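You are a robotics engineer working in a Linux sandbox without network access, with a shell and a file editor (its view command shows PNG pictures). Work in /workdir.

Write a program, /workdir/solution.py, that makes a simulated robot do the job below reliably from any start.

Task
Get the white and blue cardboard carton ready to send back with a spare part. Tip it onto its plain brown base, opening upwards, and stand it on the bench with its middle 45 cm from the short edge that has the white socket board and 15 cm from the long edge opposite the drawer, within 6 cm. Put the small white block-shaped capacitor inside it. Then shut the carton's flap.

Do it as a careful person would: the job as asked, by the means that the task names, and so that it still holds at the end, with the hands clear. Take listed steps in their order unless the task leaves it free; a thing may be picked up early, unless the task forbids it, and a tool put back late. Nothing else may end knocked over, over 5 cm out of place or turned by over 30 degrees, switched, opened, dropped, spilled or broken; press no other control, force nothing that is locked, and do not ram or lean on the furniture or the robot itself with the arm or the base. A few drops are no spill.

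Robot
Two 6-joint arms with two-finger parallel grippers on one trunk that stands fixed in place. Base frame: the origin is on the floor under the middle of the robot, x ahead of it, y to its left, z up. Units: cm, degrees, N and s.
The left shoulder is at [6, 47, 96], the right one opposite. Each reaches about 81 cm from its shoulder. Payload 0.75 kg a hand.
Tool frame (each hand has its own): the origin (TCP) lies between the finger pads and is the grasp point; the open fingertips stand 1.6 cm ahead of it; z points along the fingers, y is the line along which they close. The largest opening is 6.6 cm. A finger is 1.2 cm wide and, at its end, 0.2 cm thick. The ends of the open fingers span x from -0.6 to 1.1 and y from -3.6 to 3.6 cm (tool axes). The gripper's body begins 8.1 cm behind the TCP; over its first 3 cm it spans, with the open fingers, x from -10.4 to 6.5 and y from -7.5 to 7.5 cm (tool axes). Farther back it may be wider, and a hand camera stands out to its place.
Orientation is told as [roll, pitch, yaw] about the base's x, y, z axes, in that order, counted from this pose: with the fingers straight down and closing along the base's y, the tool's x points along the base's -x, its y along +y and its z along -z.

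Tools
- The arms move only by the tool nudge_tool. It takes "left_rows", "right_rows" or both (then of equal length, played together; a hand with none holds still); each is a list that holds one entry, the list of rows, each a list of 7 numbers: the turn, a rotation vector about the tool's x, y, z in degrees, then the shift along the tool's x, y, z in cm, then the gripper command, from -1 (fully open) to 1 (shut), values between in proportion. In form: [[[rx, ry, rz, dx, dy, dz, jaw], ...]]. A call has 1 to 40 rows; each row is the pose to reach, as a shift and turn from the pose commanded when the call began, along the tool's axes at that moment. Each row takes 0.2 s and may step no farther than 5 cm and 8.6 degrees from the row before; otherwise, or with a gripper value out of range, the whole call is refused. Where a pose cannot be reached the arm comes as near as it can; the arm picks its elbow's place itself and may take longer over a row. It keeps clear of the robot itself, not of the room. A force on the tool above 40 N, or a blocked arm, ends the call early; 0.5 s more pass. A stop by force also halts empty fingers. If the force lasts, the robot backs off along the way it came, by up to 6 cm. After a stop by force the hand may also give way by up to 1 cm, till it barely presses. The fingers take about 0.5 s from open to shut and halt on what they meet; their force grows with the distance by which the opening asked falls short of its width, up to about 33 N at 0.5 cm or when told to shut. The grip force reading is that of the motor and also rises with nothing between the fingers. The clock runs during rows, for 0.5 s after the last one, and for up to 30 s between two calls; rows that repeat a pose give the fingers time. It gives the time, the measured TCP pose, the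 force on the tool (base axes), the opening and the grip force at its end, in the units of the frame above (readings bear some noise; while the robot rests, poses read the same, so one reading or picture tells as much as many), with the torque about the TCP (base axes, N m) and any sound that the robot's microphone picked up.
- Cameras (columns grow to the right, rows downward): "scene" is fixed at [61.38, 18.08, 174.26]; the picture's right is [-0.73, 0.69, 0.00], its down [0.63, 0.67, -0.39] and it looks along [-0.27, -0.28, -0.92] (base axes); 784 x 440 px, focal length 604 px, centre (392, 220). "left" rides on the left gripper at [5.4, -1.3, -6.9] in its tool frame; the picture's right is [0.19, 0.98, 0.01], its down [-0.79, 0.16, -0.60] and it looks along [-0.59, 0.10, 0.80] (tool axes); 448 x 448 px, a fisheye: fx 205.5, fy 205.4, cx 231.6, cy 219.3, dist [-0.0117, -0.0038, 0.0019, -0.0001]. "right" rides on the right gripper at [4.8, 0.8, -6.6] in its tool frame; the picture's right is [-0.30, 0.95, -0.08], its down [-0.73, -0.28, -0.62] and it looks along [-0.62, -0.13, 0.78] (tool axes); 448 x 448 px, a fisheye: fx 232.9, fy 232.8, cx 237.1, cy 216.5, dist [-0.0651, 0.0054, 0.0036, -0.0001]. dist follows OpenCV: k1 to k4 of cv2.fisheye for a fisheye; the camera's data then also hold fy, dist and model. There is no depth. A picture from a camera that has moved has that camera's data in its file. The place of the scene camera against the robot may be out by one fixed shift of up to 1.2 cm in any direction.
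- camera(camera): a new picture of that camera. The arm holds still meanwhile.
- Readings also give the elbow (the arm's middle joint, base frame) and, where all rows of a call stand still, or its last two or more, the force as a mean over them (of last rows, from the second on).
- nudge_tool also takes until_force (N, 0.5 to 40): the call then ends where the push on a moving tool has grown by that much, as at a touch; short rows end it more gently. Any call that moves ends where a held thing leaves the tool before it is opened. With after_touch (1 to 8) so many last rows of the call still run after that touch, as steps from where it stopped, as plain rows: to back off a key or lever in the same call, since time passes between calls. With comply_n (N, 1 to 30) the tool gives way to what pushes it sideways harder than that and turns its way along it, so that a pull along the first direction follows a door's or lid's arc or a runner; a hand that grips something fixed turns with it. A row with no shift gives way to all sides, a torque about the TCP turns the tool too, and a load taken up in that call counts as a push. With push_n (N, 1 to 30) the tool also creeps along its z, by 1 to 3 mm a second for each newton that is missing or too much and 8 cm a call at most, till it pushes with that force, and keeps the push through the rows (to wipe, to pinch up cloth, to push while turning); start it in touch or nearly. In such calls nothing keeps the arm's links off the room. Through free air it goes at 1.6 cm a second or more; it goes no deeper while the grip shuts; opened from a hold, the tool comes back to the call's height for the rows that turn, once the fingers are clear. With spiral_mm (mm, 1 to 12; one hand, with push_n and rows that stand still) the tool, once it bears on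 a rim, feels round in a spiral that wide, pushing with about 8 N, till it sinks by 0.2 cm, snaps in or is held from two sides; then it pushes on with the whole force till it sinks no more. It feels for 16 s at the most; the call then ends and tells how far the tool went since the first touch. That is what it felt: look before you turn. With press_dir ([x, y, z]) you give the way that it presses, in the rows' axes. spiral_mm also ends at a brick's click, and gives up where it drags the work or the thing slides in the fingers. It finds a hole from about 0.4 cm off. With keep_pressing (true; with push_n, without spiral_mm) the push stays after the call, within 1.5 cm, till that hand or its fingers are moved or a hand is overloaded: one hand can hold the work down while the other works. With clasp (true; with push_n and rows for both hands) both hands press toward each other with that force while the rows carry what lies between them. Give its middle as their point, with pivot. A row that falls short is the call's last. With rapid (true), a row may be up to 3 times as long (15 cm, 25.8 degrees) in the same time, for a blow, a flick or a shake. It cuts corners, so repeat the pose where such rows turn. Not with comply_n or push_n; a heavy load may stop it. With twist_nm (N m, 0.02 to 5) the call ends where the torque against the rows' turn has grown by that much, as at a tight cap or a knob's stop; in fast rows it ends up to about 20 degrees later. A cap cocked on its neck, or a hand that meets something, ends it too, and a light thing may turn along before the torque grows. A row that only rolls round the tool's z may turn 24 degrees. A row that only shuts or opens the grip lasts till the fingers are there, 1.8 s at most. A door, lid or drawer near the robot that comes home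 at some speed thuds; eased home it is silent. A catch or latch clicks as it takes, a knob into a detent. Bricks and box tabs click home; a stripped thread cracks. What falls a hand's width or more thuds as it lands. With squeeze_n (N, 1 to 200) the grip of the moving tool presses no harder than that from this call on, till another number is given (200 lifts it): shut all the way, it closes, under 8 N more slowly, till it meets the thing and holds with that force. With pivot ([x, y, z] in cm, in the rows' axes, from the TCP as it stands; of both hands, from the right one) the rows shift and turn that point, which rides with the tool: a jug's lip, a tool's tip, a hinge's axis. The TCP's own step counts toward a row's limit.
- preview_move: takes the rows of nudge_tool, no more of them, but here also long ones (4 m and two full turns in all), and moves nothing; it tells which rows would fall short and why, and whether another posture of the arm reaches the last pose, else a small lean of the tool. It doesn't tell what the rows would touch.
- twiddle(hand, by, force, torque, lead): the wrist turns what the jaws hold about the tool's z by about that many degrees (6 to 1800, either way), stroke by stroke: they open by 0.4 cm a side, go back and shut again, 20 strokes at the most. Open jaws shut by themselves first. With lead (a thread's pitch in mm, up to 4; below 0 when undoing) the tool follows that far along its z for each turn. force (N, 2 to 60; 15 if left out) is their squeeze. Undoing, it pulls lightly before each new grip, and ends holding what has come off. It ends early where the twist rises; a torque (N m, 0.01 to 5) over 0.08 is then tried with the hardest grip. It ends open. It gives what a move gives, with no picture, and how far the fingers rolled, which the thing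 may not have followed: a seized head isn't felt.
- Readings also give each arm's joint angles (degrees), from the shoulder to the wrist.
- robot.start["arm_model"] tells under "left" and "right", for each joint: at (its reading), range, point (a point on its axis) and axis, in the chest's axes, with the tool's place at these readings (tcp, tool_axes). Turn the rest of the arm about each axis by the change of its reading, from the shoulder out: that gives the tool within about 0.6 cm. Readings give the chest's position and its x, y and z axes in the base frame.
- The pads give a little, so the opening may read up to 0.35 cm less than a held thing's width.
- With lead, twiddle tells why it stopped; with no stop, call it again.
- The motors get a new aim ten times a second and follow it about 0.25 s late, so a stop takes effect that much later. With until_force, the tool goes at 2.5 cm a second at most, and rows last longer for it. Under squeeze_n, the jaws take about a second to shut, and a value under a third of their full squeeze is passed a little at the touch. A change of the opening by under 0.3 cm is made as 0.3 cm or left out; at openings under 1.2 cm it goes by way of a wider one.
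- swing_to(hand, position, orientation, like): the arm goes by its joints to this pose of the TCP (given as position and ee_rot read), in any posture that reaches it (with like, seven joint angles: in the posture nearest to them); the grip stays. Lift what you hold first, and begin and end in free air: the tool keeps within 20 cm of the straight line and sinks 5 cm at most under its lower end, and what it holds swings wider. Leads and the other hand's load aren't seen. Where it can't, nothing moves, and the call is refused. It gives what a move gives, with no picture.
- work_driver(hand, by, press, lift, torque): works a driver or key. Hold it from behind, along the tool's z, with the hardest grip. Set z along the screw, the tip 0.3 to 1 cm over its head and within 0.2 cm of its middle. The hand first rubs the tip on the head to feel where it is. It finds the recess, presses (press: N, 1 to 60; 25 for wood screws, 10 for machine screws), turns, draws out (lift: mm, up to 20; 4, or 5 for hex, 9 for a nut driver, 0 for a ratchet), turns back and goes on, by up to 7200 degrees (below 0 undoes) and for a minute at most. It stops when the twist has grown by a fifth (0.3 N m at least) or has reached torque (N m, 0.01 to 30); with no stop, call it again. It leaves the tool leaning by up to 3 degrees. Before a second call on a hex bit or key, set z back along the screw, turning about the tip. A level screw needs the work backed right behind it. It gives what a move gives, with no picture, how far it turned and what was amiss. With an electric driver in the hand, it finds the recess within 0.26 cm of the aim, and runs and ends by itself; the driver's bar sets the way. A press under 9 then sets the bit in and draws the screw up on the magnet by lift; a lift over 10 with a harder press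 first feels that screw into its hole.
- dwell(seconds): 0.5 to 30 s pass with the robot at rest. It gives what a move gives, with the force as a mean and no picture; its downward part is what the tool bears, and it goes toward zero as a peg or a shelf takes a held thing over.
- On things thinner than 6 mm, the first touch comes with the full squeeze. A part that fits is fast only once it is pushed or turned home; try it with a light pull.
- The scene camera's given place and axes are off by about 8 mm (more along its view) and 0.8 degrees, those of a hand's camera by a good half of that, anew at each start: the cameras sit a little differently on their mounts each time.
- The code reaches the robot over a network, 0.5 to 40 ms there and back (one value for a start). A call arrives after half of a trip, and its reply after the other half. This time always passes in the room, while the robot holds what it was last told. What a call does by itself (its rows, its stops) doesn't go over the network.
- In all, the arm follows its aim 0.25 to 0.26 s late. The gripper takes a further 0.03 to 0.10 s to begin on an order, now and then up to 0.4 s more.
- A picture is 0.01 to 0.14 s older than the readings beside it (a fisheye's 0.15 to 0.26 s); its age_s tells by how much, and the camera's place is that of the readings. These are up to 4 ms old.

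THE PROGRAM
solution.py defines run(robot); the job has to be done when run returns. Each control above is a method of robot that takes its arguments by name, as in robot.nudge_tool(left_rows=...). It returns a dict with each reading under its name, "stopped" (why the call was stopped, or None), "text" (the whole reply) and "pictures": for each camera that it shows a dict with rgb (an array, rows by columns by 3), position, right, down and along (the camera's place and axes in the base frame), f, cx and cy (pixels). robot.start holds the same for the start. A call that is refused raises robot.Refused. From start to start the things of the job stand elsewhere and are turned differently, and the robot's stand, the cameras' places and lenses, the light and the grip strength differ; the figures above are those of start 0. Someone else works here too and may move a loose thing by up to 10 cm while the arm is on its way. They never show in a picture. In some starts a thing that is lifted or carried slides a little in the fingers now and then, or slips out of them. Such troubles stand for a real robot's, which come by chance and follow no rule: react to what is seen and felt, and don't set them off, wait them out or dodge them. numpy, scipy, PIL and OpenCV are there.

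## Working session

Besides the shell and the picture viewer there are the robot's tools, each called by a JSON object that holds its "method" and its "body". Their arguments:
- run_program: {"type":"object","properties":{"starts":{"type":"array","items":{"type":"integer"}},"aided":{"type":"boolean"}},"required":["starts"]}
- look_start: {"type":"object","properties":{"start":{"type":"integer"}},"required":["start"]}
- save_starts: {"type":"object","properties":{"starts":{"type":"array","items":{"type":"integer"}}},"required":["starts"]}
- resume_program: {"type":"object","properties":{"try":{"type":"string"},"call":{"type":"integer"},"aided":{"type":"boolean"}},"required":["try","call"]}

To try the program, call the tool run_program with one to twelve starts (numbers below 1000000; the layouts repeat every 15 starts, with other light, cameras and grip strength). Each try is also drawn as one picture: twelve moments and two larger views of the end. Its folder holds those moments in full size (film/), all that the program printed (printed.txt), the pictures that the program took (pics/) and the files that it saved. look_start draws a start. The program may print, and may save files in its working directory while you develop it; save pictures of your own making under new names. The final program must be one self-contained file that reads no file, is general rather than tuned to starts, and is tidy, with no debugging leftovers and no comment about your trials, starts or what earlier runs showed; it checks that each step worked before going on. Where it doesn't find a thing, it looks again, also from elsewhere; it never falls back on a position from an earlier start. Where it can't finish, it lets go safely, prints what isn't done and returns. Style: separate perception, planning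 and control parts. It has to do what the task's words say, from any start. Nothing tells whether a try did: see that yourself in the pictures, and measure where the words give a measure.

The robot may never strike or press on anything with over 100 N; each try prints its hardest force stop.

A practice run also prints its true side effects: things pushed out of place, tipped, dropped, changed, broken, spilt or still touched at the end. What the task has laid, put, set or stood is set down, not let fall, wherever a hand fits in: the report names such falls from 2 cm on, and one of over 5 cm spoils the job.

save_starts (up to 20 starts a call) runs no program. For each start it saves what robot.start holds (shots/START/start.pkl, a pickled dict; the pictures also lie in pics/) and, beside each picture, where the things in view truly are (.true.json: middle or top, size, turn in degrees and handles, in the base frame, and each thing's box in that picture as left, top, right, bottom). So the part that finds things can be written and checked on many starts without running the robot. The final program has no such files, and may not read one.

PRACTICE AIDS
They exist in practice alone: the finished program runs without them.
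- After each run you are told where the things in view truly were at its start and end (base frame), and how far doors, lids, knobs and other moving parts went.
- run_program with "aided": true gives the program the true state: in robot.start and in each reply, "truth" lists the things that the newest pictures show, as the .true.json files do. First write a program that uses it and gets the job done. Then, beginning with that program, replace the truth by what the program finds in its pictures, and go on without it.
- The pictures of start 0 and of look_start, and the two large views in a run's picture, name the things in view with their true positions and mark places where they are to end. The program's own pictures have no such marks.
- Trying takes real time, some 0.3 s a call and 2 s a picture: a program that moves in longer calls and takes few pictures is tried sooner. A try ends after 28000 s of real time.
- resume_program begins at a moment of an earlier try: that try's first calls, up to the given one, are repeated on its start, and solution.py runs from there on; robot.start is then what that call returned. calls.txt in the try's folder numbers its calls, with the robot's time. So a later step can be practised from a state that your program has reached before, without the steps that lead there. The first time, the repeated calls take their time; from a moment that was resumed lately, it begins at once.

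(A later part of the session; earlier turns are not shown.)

```bash
cd /workdir && cat src/e_plan.py
```

```text
# ======================================================================================
# Planning
# ======================================================================================
# Each planner tries many ways of doing its step and gives the cheapest. A cost of about 1 stands
# for one margin that is used up, and a step that costs more than AFFORDABLE is not attempted.

AFFORDABLE = 12.0
WALL_OPENING = 4.0          # between the fingers as they slip over a wall
CARRY_HEIGHT = 3.6
WIDE_FLAP = 115.0           # leaves the hand room inside the carton
HOVER = 9.0                 # the hand's camera takes its first look from this far back
PAD = np.array([0.35, 0.0, 0.8])


@dataclass
class Scene:
    """What is known of the work. The capacitor's pose is None while it is not known to lie on the bench."""
    bench: np.ndarray
    clutter: Clutter
    carton: Carton
    capacitor: np.ndarray = None
    filled: bool = False
    ruled_out: tuple = ()       # places where a close look showed no capacitor

    @property
    def height(self):
        return self.bench[2, 3]

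    @property
    def goal(self):
        return apply(self.bench, GOAL[None])[0]

    @property
    def lookouts(self):
        """Points on the bench from above which a hand's camera sees all of the work."""
        return apply(self.bench, GOAL + np.array([[-20.0, -5.0, 0.0], [10.0, 0.0, 0.0], [-10.0, 14.0, 0.0]]))

    @property
    def focus(self):
        """The point on the bench under the carton."""
        return np.r_[self.carton.centre[:2], self.height]

    @property
    def miss(self):
        return norm(self.focus - self.goal)

    def lowered(self, carton):
        return replace(carton, pose=raised(carton.pose, self.height - carton.corners[..., 2].min(-1)))

    def edge_distance(self, points):
        return apply(inverse(self.bench), points)[..., :2].min(-1)

    def ground_distance(self, points):
        return np.minimum(np.maximum(points[..., 2] - self.height, -self.edge_distance(points)),
                          box_distance(points, *TRUNK_PLATE) - 1.5)

    def things_distance(self, points):
        nearest = self.clutter.distance(points)
        if self.capacitor is not None:
            local = apply(inverse(self.capacitor), points)
            nearest = np.minimum(nearest, box_distance(local, -CAPACITOR_HALF, CAPACITOR_HALF))
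        return nearest

    def distance(self, points):
        return np.minimum.reduce([self.ground_distance(points), self.things_distance(points), self.carton.distance(points)])


def unexplored_scene(height, carton):
    """A scene that holds just the carton, on a bench without edges."""
    bench = shift([-500.0, -500.0, height])
    return Scene(bench, Clutter(bench), carton)


def penalty(margin, least, easy):
    """0 for a margin that is easy, 1 for the least that will do, and steeply more below that."""
    shortfall = np.maximum(easy - margin, 0.0) / (easy - least)
    return shortfall ** 2 + 10 * np.maximum(shortfall - 1, 0.0)


def clearance(distance, tool, balls):
    """The least distance between the balls, which ride on the tool, and an obstacle."""
    return (distance(apply(tool, balls[0])) - balls[1]).min(-1)


def behind_fingertips(balls, length):
    chosen = balls[0][:, 2] < FINGERTIP[2] - length
    return balls[0][chosen], balls[1][chosen]


def strain(model, path):
    """How hard the arm finds it to pass through the tool poses, which run along the last stacked axis."""
    posture, spare = model.solve(model.as_read(path))
    room = np.minimum(posture - model.LOW, model.HIGH - posture)[..., [0, 1, 3, 4, 5]].min(-1)
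    cost = penalty(spare, 0.0, 2.5) + penalty(room, 4.0, 16.0) + penalty(posture[..., 4], 12.0, 28.0)
    leap = np.abs(np.diff(posture, axis=-2)).max((-1, -2), initial=0.0)
    return cost.max(-1) + penalty(-leap, -90.0, -45.0)


def crowding(scene, model, path, opening):
    """How near the hand comes to the bench and to the things on it, other than the carton."""
    balls = model.hand_balls(opening)
    ground = clearance(scene.ground_distance, path, behind_fingertips(balls, 5.0))
    return (penalty(ground, 1.0, 3.0) + penalty(clearance(scene.things_distance, path, balls), 0.6, 2.5)).max(-1)


def grazing(model, carton, path, touch_from):
    """How near a shut hand comes to the card on its way there, and then with all but its fingertips."""
    centres, radii = model.hand_balls(0.0)
    gaps = carton.distance(apply(path, centres)) - radii
    return (penalty(gaps[..., :touch_from, :].min((-1, -2)), 0.6, 1.8)
            + penalty(gaps[..., touch_from:, centres[:, 2] < FINGERTIP[2] - 5.0].min((-1, -2)), 0.3, 1.5))


def blindness(model, carton, tool, opening):
    """How little of the carton the hand's camera sees past the fingers."""
    centres, radii = (part[:4 * len(FINGER_BALLS)] for part in model.hand_balls(opening))
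    rays = unit(apply(inverse(tool @ model.camera_mount), edge_points(carton)[::11]))
    covered = meets_balls(rays, apply(inverse(model.camera_mount), centres), radii + 0.2)
    return ramp((~covered & (angle_between(rays, Z) < 58.0)).mean(-1), 0.6, 0.15)


def cheapest(cost, count):
    return np.argsort(cost, axis=None)[:count]


def cheapest_of_each(kinds, cost, limit):
    """For each distinct row of `kinds`, the index of its cheapest entry, if that is under the limit."""
    order = np.argsort(cost)
    best = order[np.unique(kinds[order], axis=0, return_index=True)[1]]
    return best[cost[best] <= max(limit, cost.min())]


def best_plan(plans):
    return min(plans, key=lambda plan: plan.cost)


def leaning(about_y, about_x, spin):
    """A tool that points down, spun about its fingers and then leant over."""
    return turn(Y, about_y) @ turn(X, about_x) @ turn(Z, spin) @ POINTING_DOWN


Plan = namedtuple("Plan", "cost model path")        # the path is told in the frame of the thing worked on
Options = namedtuple("Options", "cost paths")


def choose(scene, model, frame, options, opening):
    paths = frame @ options.paths
    cost = options.cost + strain(model, paths) + crowding(scene, model, paths, opening)
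    return Plan(cost.min(), model, options.paths[cost.argmin()])


# ---- Swinging the flap with shut fingers ----

def sweep_options(model, start, end):
    """Paths in the carton's frame: far off, next to the flap, along its arc, and away from it again."""
    side = np.sign(start - end)
    along, pitch, lean, spin, follow = combinations((-5, 0, 5), range(-20, 81, 20), (-55, -40, -20, 0, 20, 40, 55),
                                                    range(0, 360, 45), (0.0, 0.3))
    flaps = np.r_[np.full(5, start), np.linspace(start, end, 7), end]
    gaps = np.r_[np.full(5, 3.0), np.full(7, 0.3), 3.0]
    carton = Carton(np.eye(4), flaps)
    tips = origin(carton.flap_pose @ shift(7.4 * X + side * gaps[:, None] * Z)) + along[:, None, None] * Y
    poses = leaning(pitch[:, None] - follow[:, None] * flaps, lean[:, None], spin[:, None])
    outward, _, normal = carton.flap_pose[0, :3, :3].T
    backward = -poses[:, 0, :3, 2]
    past_the_edge = unit(backward - np.outer(backward @ normal, normal) + 0.3 * outward)
    tips[:, :5] += HOVER * np.linspace([1.0], [0.0], 5) * past_the_edge[:, None]
    paths = shift(tips) @ poses @ shift(-FINGERTIP)
    steepness = 90.0 - angle_between(poses[..., :3, 2], -side * carton.flap_pose[:, :3, 2])
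    cost = grazing(model, carton, paths, 5) + penalty(steepness.min(-1), 0.0, 25.0)
    cost += 0.15 * np.abs(along) / 5 + 0.4 * (angle_between(paths[:, -2, :3, 2], -Z) / 60) ** 2
    cost += blindness(model, Carton(np.eye(4), start), paths[:, 0], 0.0)
    keep = np.flatnonzero(cost < cost.min() + 2.0)
    return Options(cost[keep], np.delete(paths[keep], [1, 2, 3], axis=1))


def plan_sweep(scene, models, end):
    return best_plan(choose(scene, model, scene.carton.pose, sweep_options(model, scene.carton.flap, end), 0.0)
                     for model in models)


# ---- Taking the capacitor and setting it down in the carton ----

SQUARE_LOAD = shift(PAD) @ POINTING_DOWN
RELEASE = 1.0               # the fingers open by this much to let the capacitor go


def drop_options(model, flap, load=SQUARE_LOAD, opening=2 * CAPACITOR_HALF[1]):
    """Paths in the carton's frame from above the rim down to the floor; `load` is the capacitor's pose in the hand."""
    x, y, pitch, lean, spin, gap = combinations(np.arange(-2, 2.1), np.arange(-3, 3.1), (-10, 0, 10, 18, 26, 34),
                                                (-24, -16, -8, 0, 8, 16, 24), (-40, -20, 0, 20, 40, 140, 160, 180, 200, 220),
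                                                (0.2, 1.0))
    balls = model.hand_balls(opening + RELEASE - 0.3)
    corners = apply(load, box_corners(CAPACITOR_HALF))
    poses = shift(x[:, None] * X + y[:, None] * Y) @ leaning(pitch, lean, spin)
    lowest = apply(poses, np.concatenate([corners, balls[0][:4] + 0.3 * Z]))[..., 2].min(-1)
    poses = raised(poses, -CARTON_HALF[2] + 0.2 + gap - lowest)
    carton = Carton(np.eye(4), flap)
    cost = penalty(clearance(carton.distance, poses, behind_fingertips(balls, 2.5)), 0.3, 1.6)
    cost += 0.4 * gap + 0.01 * (x ** 2 + y ** 2)
    keep = cheapest_of_each(np.column_stack([pitch, lean, spin, np.sign(y)]), cost, 3.0)
    paths = raised(poses[keep, None], np.array([2 * CARTON_HALF[2] + 1.8, 4.0, 0.0]))
    return Options(cost[keep] + penalty(clearance(carton.distance, paths[:, :2], balls), 0.5, 2.0).max(-1), paths)


def plan_drop(scene, model, *held):
    return choose(scene, model, scene.carton.pose, drop_options(model, scene.carton.flap, *held), 3.0)


Pick = namedtuple("Pick", "cost model path opening")


def plan_pick(scene, model, tool=None):
    """A path in the capacitor's frame: far off, just above it, and down with the fingertips on the bench.
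    With the pose of a tool that is already near, the path keeps to about its orientation."""
    others = replace(scene, capacitor=None)
    rotation = scene.capacitor[:3, :3]
    upright = np.abs(rotation[2]).argmax()
    long, short = np.delete(np.arange(3), upright)
    picks = []
    for axis, play, extra in ((short, 3.0, 0.0), (short, 1.8, 0.6), (long, 2.9, 1.2)):
        pitch, lean, spin, skew = combinations(range(-50, 51, 10), range(-24, 25, 6), (0, 180), (-12, 0, 12))
        opening = 2 * CAPACITOR_HALF[axis] + play
        balls = model.hand_balls(opening)
        across = np.degrees(np.arctan2(-rotation[0, axis], rotation[1, axis]))
        poses = shift(origin(scene.capacitor)) @ turn(Z, across + skew) @ leaning(pitch, lean, spin) @ shift(-PAD)
        poses = raised(poses, scene.height - clearance(lambda points: points[..., 2], poses, balls))
        above = raised(poses, 3.5)
        paths = inverse(scene.capacitor) @ np.stack([backed(above, HOVER), above, poses], 1)
        cost = extra + 0.8 * (pitch / 45) ** 2 + (lean / 16) ** 2 + 0.4 * (skew / 12) ** 2
        if tool is not None:
            cost += (norm(difference(tool, poses)[0]) / 18) ** 2
        cost += penalty(clearance(scene.carton.distance, scene.capacitor @ paths, balls), 0.4, 2.5).max(-1)
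        picks.append(Pick(*choose(others, model, scene.capacitor, Options(cost, paths), opening), opening))
    return best_plan(picks)


# ---- Carrying the carton by a wall ----

def wall_grips():
    """Tool poses in the carton's frame as the fingers close on a wall, the same once the carton has
    turned to lie flat against the pads, and a cost for each."""
    grips, holds, costs = [], [], []
    for heading, places in ((-90, (-4.5, -2.2, 0.0, 2.2, 4.5)), (0, (-1.2, 0.0, 1.2, 2.2)), (180, (-2.2, -1.2, 0.0, 1.2))):
        wall = turn(Z, heading)
        along, depth, pitch, spin, tip, twist = combinations(places, (1.9, 2.7), range(-60, 61, 15), (0, 180),
                                                             (-12, 0, 12), (-12, 0, 12))
        pinch = wall @ shift(along[:, None] * X + (np.abs(wall[:3, 1]) @ CARTON_HALF - 0.1) * Y
                             + (CARTON_HALF[2] - depth)[:, None] * Z)
        hand = leaning(pitch, 0.0, spin) @ shift(-PAD)
        grips.append(pinch @ turn(X, tip) @ turn(Z, twist) @ hand)
        holds.append(pinch @ hand)
        costs.append(0.4 * (2.7 - depth) + 0.3 * (pitch / 60) ** 2 + 0.35 * (tip ** 2 + twist ** 2) / 12 ** 2)
    return np.concatenate(grips), np.concatenate(holds), np.concatenate(costs)


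def entry_path(grip):
    """The way onto a wall, in the carton's frame: far off, just outside the rim, half way, and there."""
    outward = unit(Z - grip[..., :3, 2])
    outward = outward / outward[..., 2:]
    outside = shift(5.5 * outward) @ grip
    return np.stack([backed(outside, HOVER), outside, shift(2.7 * outward) @ grip, grip], -3)


def carry_path(scene, carton, target):
    """The carton's poses from just above where it is to just above the target. It turns once it is under way."""
    rotation_vector, offset = (part[..., None, :] for part in difference(carton.pose, target))
    progress = np.linspace(0.0, 1.0, 9)[:, None]
    poses = nudged(carton.pose[..., None, :, :], rotation_vector * ramp(progress, 0.2, 1.0), offset * progress)
    return raised(scene.lowered(Carton(poses, carton.flap)).pose, CARRY_HEIGHT)


def outline(carton):
    return np.concatenate([apply(carton.pose, EDGE_POINTS[~EDGE_ON_FLAP][::4]),
                           apply(carton.flap_pose, EDGE_POINTS[EDGE_ON_FLAP][::4])], -2)


def stand_options(scene, models):
    """Upright poses of the carton about the goal, with what the rest of the job would cost there."""
    spots = [np.zeros(3)] + [radius * turn(Z, heading)[:3, 0] for radius in (2.0, 3.6) for heading in range(0, 360, 45)]
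    spot, yaw = combinations(range(len(spots)), range(0, 360, 15))
    offsets = np.array(spots)[spot.astype(int)]
    poses = scene.bench @ shift(GOAL + offsets + CARTON_HALF[2] * Z) @ turn(Z, yaw)
    floor = apply(poses, np.column_stack(combinations(np.linspace(-1, 1, 5), np.linspace(-1, 1, 7), [-1])) * CARTON_HALF)
    cost = 0.8 * (norm(offsets) / 3.6) ** 2 + penalty(scene.edge_distance(floor).min(-1), 1.0, 4.0)
    cost += 2 * penalty(scene.things_distance(floor).min(-1), 1.0, 4.5)
    cost += 0.5 * ramp(scene.clutter.plan_distance("unseen", floor), 2.0, -2.0).mean(-1)
    if scene.capacitor is not None:
        apart = norm((outline(Carton(poses, WIDE_FLAP)) - origin(scene.capacitor))[..., :2]).min(-1)
        cost += 1.5 * ramp(apart, 10.0, 3.0) ** 2
    filling, shutting = [], []
    for model in reaching(models, scene.goal):
        sweeps = sweep_options(model, WIDE_FLAP, 0.0)
        for costs, options, moments in ((filling, drop_options(model, WIDE_FLAP, SQUARE_LOAD), [2]),
                                        (shutting, sweeps, [1, 5, 8])):
            some = np.argsort(options.cost)[::max(len(options.cost) // 120, 1)]
            paths = poses[:, None, None] @ options.paths[some][:, moments]
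            costs.append((options.cost[some] + strain(model, paths)).min(-1))
    return Options(cost + np.min(filling, 0) + np.min(shutting, 0), poses)


def reaching(models, point):
    """The arms that stand a chance of reaching the point; at least the nearer one."""
    nearest = min(norm(model.shoulder - point) for model in models)
    return [model for model in models if norm(model.shoulder - point) <= max(nearest, 82.0)]


Carry = namedtuple("Carry", "cost model path hold target")


def plan_carry(scene, models):
    stands = stand_options(scene, models)
    stands = Options(stands.cost - stands.cost.min(), stands.paths)
    return best_plan(_plan_carry_with(scene, model, stands) for model in reaching(models, scene.carton.centre))


def _plan_carry_with(scene, model, stands):
    carton = scene.carton
    grips, holds, cost = wall_grips()
    entries = carton.pose @ entry_path(grips)
    pinched = carton.pose @ grips @ inverse(holds)
    jammed = carton.corners[:8, 2].min() - Carton(pinched, carton.flap).corners[:, :8, 2].min(-1)
    cost = cost + strain(model, entries[:, 1:]) + crowding(scene, model, entries, WALL_OPENING) + 0.5 * np.maximum(jammed, 0)
    cost += penalty(clearance(carton.distance, entries, model.hand_balls(WALL_OPENING)), 0.5, 1.8).max(-1)
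    cost += penalty(clearance(carton.distance, carton.pose @ holds, behind_fingertips(model.hand_balls(0.0), 9.0)), 0.5, 1.5)
    cost += blindness(model, carton, entries[:, 0], WALL_OPENING)

    grip, stand = combinations(cheapest(cost, 120), cheapest(stands.cost, 200)).astype(int)
    ends = stands.paths[stand, None] @ entry_path(holds)[grip][:, 1::2]
    cost = cost[grip] + stands.cost[stand] + strain(model, ends)
    cost += 0.6 * (norm(difference(carton.pose, stands.paths)[0])[stand] / 120) ** 2
    keep = cheapest(cost, 300)
    grip, stand, cost = grip[keep], stand[keep], cost[keep] + crowding(scene, model, ends[keep], WALL_OPENING)

    carried = carry_path(scene, Carton(pinched[grip], carton.flap), stands.paths[stand])
    tools = carried @ holds[grip, None]
    cost += 0.5 * strain(model, tools) + crowding(scene, model, tools, 0.0)
    cost += ramp(scene.things_distance(outline(Carton(carried[:, 1:], carton.flap))).min(-1), 1.7, -1.0).sum(-1) * 3
    best = cost.argmin()
    return Carry(cost[best], model, entry_path(grips[grip[best]]), holds[grip[best]], stands.paths[stand[best]])


def plan_push(scene, models):
    """A path in the carton's frame that slides it toward the goal: far off, by a wall, and through."""
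    miss = apply(inverse(scene.carton.pose), scene.goal[None])[0, :2]
    axis = np.abs(miss).argmax()
    way = np.sign(miss[axis]) * np.eye(3)[axis]
    poses = leaning(*combinations(range(-60, 61, 15), range(-60, 61, 15), range(0, 360, 45)))
    tips = np.outer(np.array([-2.5, -2.5, -0.4, abs(miss[axis]) - 1.4]) - CARTON_HALF[axis], way)
    paths = shift(tips + np.outer([HOVER, -0.5, -0.5, -0.5], Z)) @ poses[:, None] @ shift(-FINGERTIP)
    carton = Carton(np.eye(4), scene.carton.flap)
    costs = (grazing(model, carton, paths[:, :3], 2) + blindness(model, carton, paths[:, 0], 0.0) for model in models)
    return best_plan(choose(scene, model, scene.carton.pose, Options(cost, paths), 0.0)
                     for model, cost in zip(models, costs))


# ---- Getting from one place to another ----

def plan_look(scene, models, point, distance, wanted_slant):
    """A tool pose from which the hand's camera sees the point, a little ahead of the fingers."""
    heading, slant, spin = combinations(range(0, 360, 20), (5, 15, 25, 35, 45), range(0, 360, 20))
    cameras = backed(shift(point) @ turn(Z, heading) @ leaning(slant, 0.0, spin), distance) @ turn(X, -15.0)
    plans = []
    for model in models:
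        tools = cameras @ inverse(model.camera_mount)
        cost = ((slant - wanted_slant) / 20) ** 2
        cost += penalty(clearance(scene.distance, tools, model.hand_balls(FULL_OPENING)), 2.0, 5.0)
        plans.append(choose(scene, model, np.eye(4), Options(cost, tools[:, None]), FULL_OPENING))
    return best_plan(plans)


def plan_escape(scene, model, tool, opening):
    """The tool pose at the end of a short straight way that takes the hand clear; None if it is clear."""
    hand = model.hand_balls(opening)
    if clearance(scene.distance, tool, hand) > 3.5:
        return None
    directions = np.column_stack(combinations(*[range(-2, 3)] * 3))
    directions = unit(directions[np.abs(directions).max(1) == 2]) @ scene.carton.pose[:3, :3].T
    paths = shift(np.arange(0.7, 12.0, 0.7)[:, None] * directions[:, None]) @ tool
    margin = clearance(scene.distance, paths, hand)
    cost = (np.cumsum(0.03 + penalty(margin, 0.3, 1.5) + 0.1 * strain(model, paths[:, :, None]), 1)
            + 5 * penalty(margin, 2.0, 3.5) - 0.3 * directions[:, 2:])
    return paths[np.unravel_index(cost.argmin(), cost.shape)]


def plan_route(scene, model, posture, end_posture, opening, loaded=False):
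    """Postures that lead to the end posture clear of everything. A load is kept low and over the bench."""
    def lifted(base, level, inward):
        tool = model.tool_pose(base)
        tool = raised(tool, max(scene.height + level - tool[2, 3], 0.0))
        homeward = (model.shoulder - origin(tool)) * (1, 1, 0)
        tool = shift(inward * ramp(norm(homeward), 30.0, 45.0) * unit(homeward)) @ tool
        change = (model.solve(model.within_reach(tool))[0] - base + 180) % 360 - 180
        return np.clip(base + change, model.LOW, model.HIGH - 3)

    def cost(route):
        postures = np.concatenate([np.linspace(a, b, 16) for a, b in zip(route, route[1:])])
        tools = model.as_seen(model.tool_pose(postures))
        centres, radii = model.arm_balls(postures)
        centres, radii = np.concatenate([centres[:, 6:], apply(tools, hand[0])], 1), np.r_[radii[6:], hand[1]]
        rate = 0.02 + penalty((scene.distance(centres) - radii).min(-1), 0.8, 3.0 if loaded else 5.0)
        if loaded:
            rate += 0.005 * (tools[:, 2, 3] - scene.height) + 0.3 * ramp(scene.edge_distance(origin(tools)), 10.0, 0.0)
        return rate[1:] @ norm(np.diff(centres, axis=0)).max(-1)

    hand = model.hand_balls(opening)
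    if loaded:
        hand = np.vstack([hand[0], PAD]), np.r_[hand[1], CAPACITOR_HALF[0]]
    levels = (0.0, 6.0, 12.0, 18.0, 26.0, 34.0)
    return min((np.array([posture, lifted(posture, first, inward), lifted(end_posture, second, max(inward, 0.0)), end_posture])
                for first, second, inward in product(levels, levels, (0.0, -8.0 if loaded else 10.0))
                if abs(first - second) < 13 or min(first, second) == 0), key=cost)[1:]
```

```bash
cd /workdir && cat src/f_control.py; sed -n 1,200p src/g_job.py
```

```text
# ======================================================================================
# Control
# ======================================================================================

class Setback(Exception):
    """A step went wrong; a fresh look and another try may mend it."""


class Arm:
    """Moves one arm. Its methods take tool poses as the scene camera sees them."""

    MOST_ROWS, MOST_TURN = 40, 100.0        # in one call
    FAST, STEADY, SLOW = (3.3, 6.5), (1.5, 4.0), (0.8, 3.0)     # cm and degrees a row
    SHOULDER_DRAG = 1.0                     # degrees by which friction holds the shoulder back as it rises or sinks
    TOUCH_STEP = 0.3

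    def __init__(self, robot, side):
        self.robot = robot
        self.side = side
        self.readings = robot.start
        self.command = self.read_pose
        self.jaw = -1.0
        self.drag = 0.0
        shoulder = (np.array(robot.start["chest position"])
                    + np.array(robot.start["arm_model"][side]["point"][1]) @ np.array(robot.start["chest axes"]))
        self.model = ArmModel(side, shoulder, inverse(self.read_pose) @ camera_pose(robot.start["pictures"][side]))

    @property
    def read_pose(self):
        roll, pitch, yaw = self.readings[self.side + "_ee_rot"]
        return shift(self.readings[self.side + "_position"]) @ turn(Z, yaw) @ turn(Y, pitch) @ turn(X, roll) @ POINTING_DOWN

    @property
    def pose(self):
        return self.model.as_seen(self.read_pose)

    @property
    def posture(self):
        return self.model.posture(self.readings)

    @property
    def opening(self):
        return self.readings[self.side + "_width"]

    @property
    def is_loaded(self):
        return self.jaw == 1.0 and self.opening > 1.0

    @property
    def upward_force(self):
        return self.readings[self.side + "_force"][2]

    def balls(self):
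        """Centres and radii of balls that fill the arm and the hand as they stand."""
        (links, link_radii), (hand, hand_radii) = self.model.arm_balls(self.posture), self.model.hand_balls(self.opening)
        return np.vstack([links, apply(self.pose, hand)]), np.r_[link_radii, hand_radii]

    def _play(self, commands):
        while len(commands):
            rotation_vectors, offsets = difference(np.eye(4), inverse(self.command) @ commands[:self.MOST_ROWS])
            count = max(int(np.cumprod(norm(rotation_vectors) < self.MOST_TURN).sum()), 1)
            rows = np.column_stack([rotation_vectors, offsets, np.full(len(offsets), self.jaw)])[:count]
            try:
                self.readings = self.robot.nudge_tool(**{self.side + "_rows": [rows.tolist()]})
            except self.robot.Refused as refusal:
                raise Setback(f"a move was refused: {refusal}") from refusal
            self.command, commands = commands[count - 1], commands[count:]
            rotation_vector, offset = difference(self.read_pose, self.command)
            if self.readings["stopped"] or norm(offset) > 4.5 or norm(rotation_vector) > 12.0:
                self.command, self.drag = self.read_pose, 0.0
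                raise Setback(self.readings["stopped"] or "the arm fell short of its aim")

    def _move(self, postures):
        """Plays postures that begin with the present command, with a lead that makes up for the shoulder's drag."""
        drags = [self.drag]
        for step in np.diff(postures[:, 1]):
            drags.append(np.clip(drags[-1] + np.clip(8 * step, -0.8, 0.8), -self.SHOULDER_DRAG, self.SHOULDER_DRAG))
        postures[:, 1] += np.array(drags) - self.drag
        self.drag = drags[-1]
        self._play(self.model.tool_pose(np.vstack([postures[1:], postures[-1]])))

    def _paced(self, postures_at, pace):
        """Postures along a way from fraction 0 to 1, with the tool's steps no longer than the pace allows."""
        count = 2
        while count < 600:
            postures = postures_at(np.linspace(0.0, 1.0, count + 1)[:, None])
            poses = self.model.tool_pose(postures)
            rotation_vectors, offsets = difference(poses[:-1], poses[1:])
            excess = max(norm(offsets).max() / pace[0], norm(rotation_vectors).max() / pace[1])
            if excess <= 1.0:
                return postures[1:]
            count = max(count + 1, int(count * excess))
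        raise Setback("the arm cannot follow that way smoothly")

    def swing(self, route, pace=FAST):
        """Goes through postures by turning the joints evenly."""
        route = [self.model.solve(self.command)[0], *(route + self.drag * np.eye(6)[1])]
        self._move(np.vstack([route[0]] + [self._paced(lambda fraction: a + (b - a) * fraction, pace)
                                           for a, b in zip(route, route[1:]) if np.abs(b - a).max() > 0.01]))

    def glide(self, poses, pace=STEADY):
        """Goes through poses on straight lines. The commands lead by as much as the soft joints now trail."""
        def postures(aims):
            return self.model.solve(np.array([self.model.within_reach(aim) for aim in aims]))[0]

        lead = difference(self.read_pose, self.command)
        aims = [self.command] + [nudged(self.model.as_read(pose), *lead) for pose in poses]
        self._move(np.vstack([postures(aims[:1])] + [self._paced(lambda fraction: postures(blend(a, b, fraction)), pace)
                                                     for a, b in zip(aims, aims[1:])]))

    def settle(self, pose):
        """Works off what friction has left between the tool and the pose."""
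        for _ in range(2):
            if norm(origin(pose) - origin(self.pose)) > 0.35:
                self.glide([pose], self.SLOW)

    def touch(self, pose, beyond, force=4.0):
        """Steps down to the pose, and at most `beyond` farther, till something bears that much more than friction."""
        self.glide([raised(pose, min(1.0, self.pose[2, 3] - pose[2, 3] - self.TOUCH_STEP))], self.SLOW)
        friction = np.clip(self.upward_force, 4.0, 13.0)
        for _ in range(12):
            if self.upward_force > friction + force or self.pose[2, 3] < pose[2, 3] - beyond:
                break
            self.glide([raised(self.pose, -self.TOUCH_STEP)], self.SLOW)

    def grip(self, opening):
        jaw = 1.0 - 2.0 * min(opening / FULL_OPENING, 1.0)
        if jaw != self.jaw:
            self.jaw = jaw
            self._play(np.array([self.command] * 3))


# ======================================================================================
# Keeping track of the scene
# ======================================================================================

def nearness_residuals(pose, expected, degrees, centimetres):
    rotation_vector, offset = difference(expected, pose)
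    return np.r_[rotation_vector / degrees, offset / centimetres]


def flap_residual(carton, expected):
    return (carton.flap - expected.flap) / 8.0


class Eyes:
    """Takes pictures and brings the scene and the arms' misreadings up to date."""

    def __init__(self, robot, arms):
        self.robot = robot
        self.arms = arms

    def _picture(self, camera):
        return self.robot.camera(camera=camera)["pictures"][camera]

    def scene_view(self, focus=None):
        view = View(self._picture("scene"), focus)
        for arm in self.arms:
            view.hide_behind(*arm.balls(), 1.5)
        return view

    def hand_view(self, arm, focus=None):
        view = View(self._picture(arm.side), focus, arm.pose @ arm.model.camera_mount)
        view.hide_behind(*arm.balls(), 0.6)
        return view

    @staticmethod
    def track_carton(scene, view):
        """The carton as the scene view shows it, or None."""
        def prior(carton, _):
            return np.r_[nearness_residuals(carton.pose, before.pose, 3.0, 1.5),
                         flap_residual(carton, before), resting_residuals(carton, scene.height)]

        before = replace(scene.carton, flap=likeliest_flap([view], scene.carton))
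        carton, _ = fit_carton(before, [view], prior, (6, 5, 4, 3, 2, 2))
        if max(carton.flap, before.flap) < 9.0:         # so small a gap shows only from close by
            carton = replace(carton, flap=before.flap)
        match = agreement(view, carton)[0]
        found = find_carton(view, scene.height) if match < 0.95 else None
        if found and (match < 0.8 or agreement(view, found)[0] > match + 0.03):
            unchanged = replace(found, flap=scene.carton.flap)
            return unchanged if agreement(view, unchanged)[0] > agreement(view, found)[0] - 0.005 else found
        return carton if match >= 0.8 else None

    def _refit(self, arm, expected, prior, focus):
        """Fits the carton, and if the hand's camera sees it well also the hand's pose, to new pictures.
        Gives the carton, or None if it is not about where expected, and the views."""
        def residuals(carton, tool):
            tool = arm.pose if tool is None else tool
            return np.r_[prior(carton, tool), flap_residual(carton, expected), nearness_residuals(tool, arm.pose, 3.0, 1.2)]

        views = far, near = self.scene_view(focus), self.hand_view(arm, focus)
        near.hide(lambda rays: expected.trace(near.eye, rays)[1] < 3.0)        # too near for the lens
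        correction = turn_onto_carton(near, expected)
        near.pose = correction @ near.pose
        windows = (8, 8, 6, 5, 4, 3, 2, 2)
        carton, tool = fit_carton(expected, views, residuals, windows, correction @ arm.pose)
        flap = likeliest_flap(views, carton)
        if flap != carton.flap:
            expected = replace(expected, flap=flap)
            carton, tool = fit_carton(replace(carton, flap=flap), views, residuals, windows, tool)
        (far_match, far_share), (near_match, near_share) = agreement(far, carton), agreement(near, carton)
        rotation_vector, offset = difference(arm.read_pose, tool)
        plausible = norm(rotation_vector) < 16 and norm(offset) < 7
        unmistakable = near_match > 0.9 and near_share > 0.4 and norm(origin(tool) - origin(arm.pose)) < 2.0
        if plausible and near_match > 0.8 and (far_match > 0.8 or far_share < 0.25 or unmistakable):
            arm.model.misreading = rotation_vector, offset
            return carton, views
        near.pose = arm.pose @ arm.model.camera_mount
        carton, _ = fit_carton(expected, [far], residuals, windows)
        far_match, far_share = agreement(far, carton)
        return (carton if far_match > 0.88 and far_share > 0.25 else None), views

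    def check_carton(self, scene, arm):
        """Makes sure that the carton still rests where it was seen. Gives the views."""
        def prior(carton, _):
            return np.r_[nearness_residuals(carton.pose, before.pose, 2.0, 0.3), resting_residuals(carton, scene.height)]

        before = scene.carton
        carton, views = self._refit(arm, before, prior, scene.focus)
        scene.carton = carton or before
        if carton is None or norm(carton.centre - before.centre) > 1.5:
            raise Setback("the carton is not where it was seen")
        return views

    def check_hold(self, scene, arm, hold):
        """Makes sure that the carton hangs in the hand. Gives the tool's pose in the carton's frame."""
        def prior(carton, tool):
            rise = tool[2, 3] - arm.pose[2, 3]      # which the scene camera, from above, hardly shows
            return np.r_[nearness_residuals(carton.pose @ hold, tool, 5.0, 0.6), rise / 0.08]

        carton, _ = self._refit(arm, Carton(arm.pose @ inverse(hold), scene.carton.flap), prior, scene.focus)
        if carton is None:
            raise Setback("the carton is not in the hand")
        scene.carton = carton
        hold = inverse(carton.pose) @ arm.pose
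        if apply(hold, FINGERTIP[None])[0, 2] > CARTON_HALF[2]:
            raise Setback("the carton has slid out of the fingers")
        return hold

    @staticmethod
    def seek_capacitor(scene, view):
        """Looks for the capacitor on the bench and, if it is not there, in the carton."""
        sighting = find_capacitor(view, scene.bench, scene.carton, scene.bench, (-4, -4), (72, 44),
                                  () if view.is_close else scene.ruled_out)
        scene.capacitor = sighting.pose if sighting.score > (CERTAIN_SCORE if view.is_close else LIKELY_SCORE) else None
        if scene.capacitor is None and view.is_close and scene.carton.tilt < 10:
            scene.filled = pale_area_inside(view, scene.carton) > 2.5

    def check_capacitor(self, scene, arm):
        """Finds the capacitor from close by. Its size in the picture tells how high the hand truly is."""
        below = np.r_[origin(scene.capacitor)[:2], scene.height]
        view = self.hand_view(arm, below)
        sighting = find_capacitor(view, scene.bench, scene.carton, shift(below), (-8, -8), (8, 8))
        if sighting.score > 0.4:
            sighting = gauge_capacitor(view, sighting)
        if sighting.score < 0.75 or norm((origin(sighting.pose) - below)[:2]) > 4.0:
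            scene.ruled_out += (below,)
            raise Setback("the capacitor is not where it was seen")
        error = apply(sighting.pose, box_corners(CAPACITOR_HALF))[:, 2].min() - scene.height
        scene.capacitor = raised(sighting.pose, -error)
        arm.model.misreading = difference(arm.read_pose, raised(arm.pose, -error))


# ======================================================================================
# The job
# ======================================================================================

def affordable(plan, deed):
    if plan.cost > AFFORDABLE:
        raise Setback(f"no safe way was found to {deed}")
    return plan


class Job:
    """Looks, does the first step that is still to be done, clears the hands and looks again."""

    MOST_STEPS = 20
    SHUT_FLAP = 5.0

    def __init__(self, robot):
        self.arms = {side: Arm(robot, side) for side in ("left", "right")}
        self.eyes = Eyes(robot, list(self.arms.values()))
        self.scene = unexplored_scene(USUAL_BENCH_HEIGHT, Carton(shift(-100 * Z), 0.0))
        self.knows_bench = False
        self.put_back = None                # how to set down what a hand holds, if its step breaks off

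    def do(self):
        """Gives a list of what could not be done."""
        for steps_left in range(self.MOST_STEPS, -3, -1):
            try:
                self.clear_hands()
                if not self.knows_bench and steps_left > 0:
                    self.get_bearings()
                    continue
                if self.knows_bench:
                    self.survey()
                if steps_left <= 0 or not self.undone():
                    break
                self.next_step()()
            except Setback as setback:
                print(f"Setback: {setback}.")
        return self.undone()

    def is_placed(self):
        scene = self.scene
        return self.knows_bench and scene.carton.tilt < 5.0 and scene.miss < (5.0 if scene.filled else 4.6)

    def undone(self):
        filled = self.knows_bench and self.scene.filled
        shut = self.knows_bench and self.scene.carton.flap < self.SHUT_FLAP
        return [lack for lack, done in (("the carton does not stand at its place", self.is_placed()),
                                        ("the capacitor is not in the carton", filled),
                                        ("the flap is not shut", shut)) if not done]

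    def next_step(self):
        carton = self.scene.carton
        if not self.is_placed():
            return self.slide_carton if carton.tilt < 5.0 and carton.flap < 50.0 else self.stand_carton
        if self.scene.filled:
            return self.shut_flap
        return self.fill_carton if carton.flap > WIDE_FLAP - 8.0 else self.widen_flap

    # ---- Moving about ----

    def models_near(self, point):
        return reaching([arm.model for arm in self.arms.values()], point)

    def clear_hands(self):
        if self.put_back:
```

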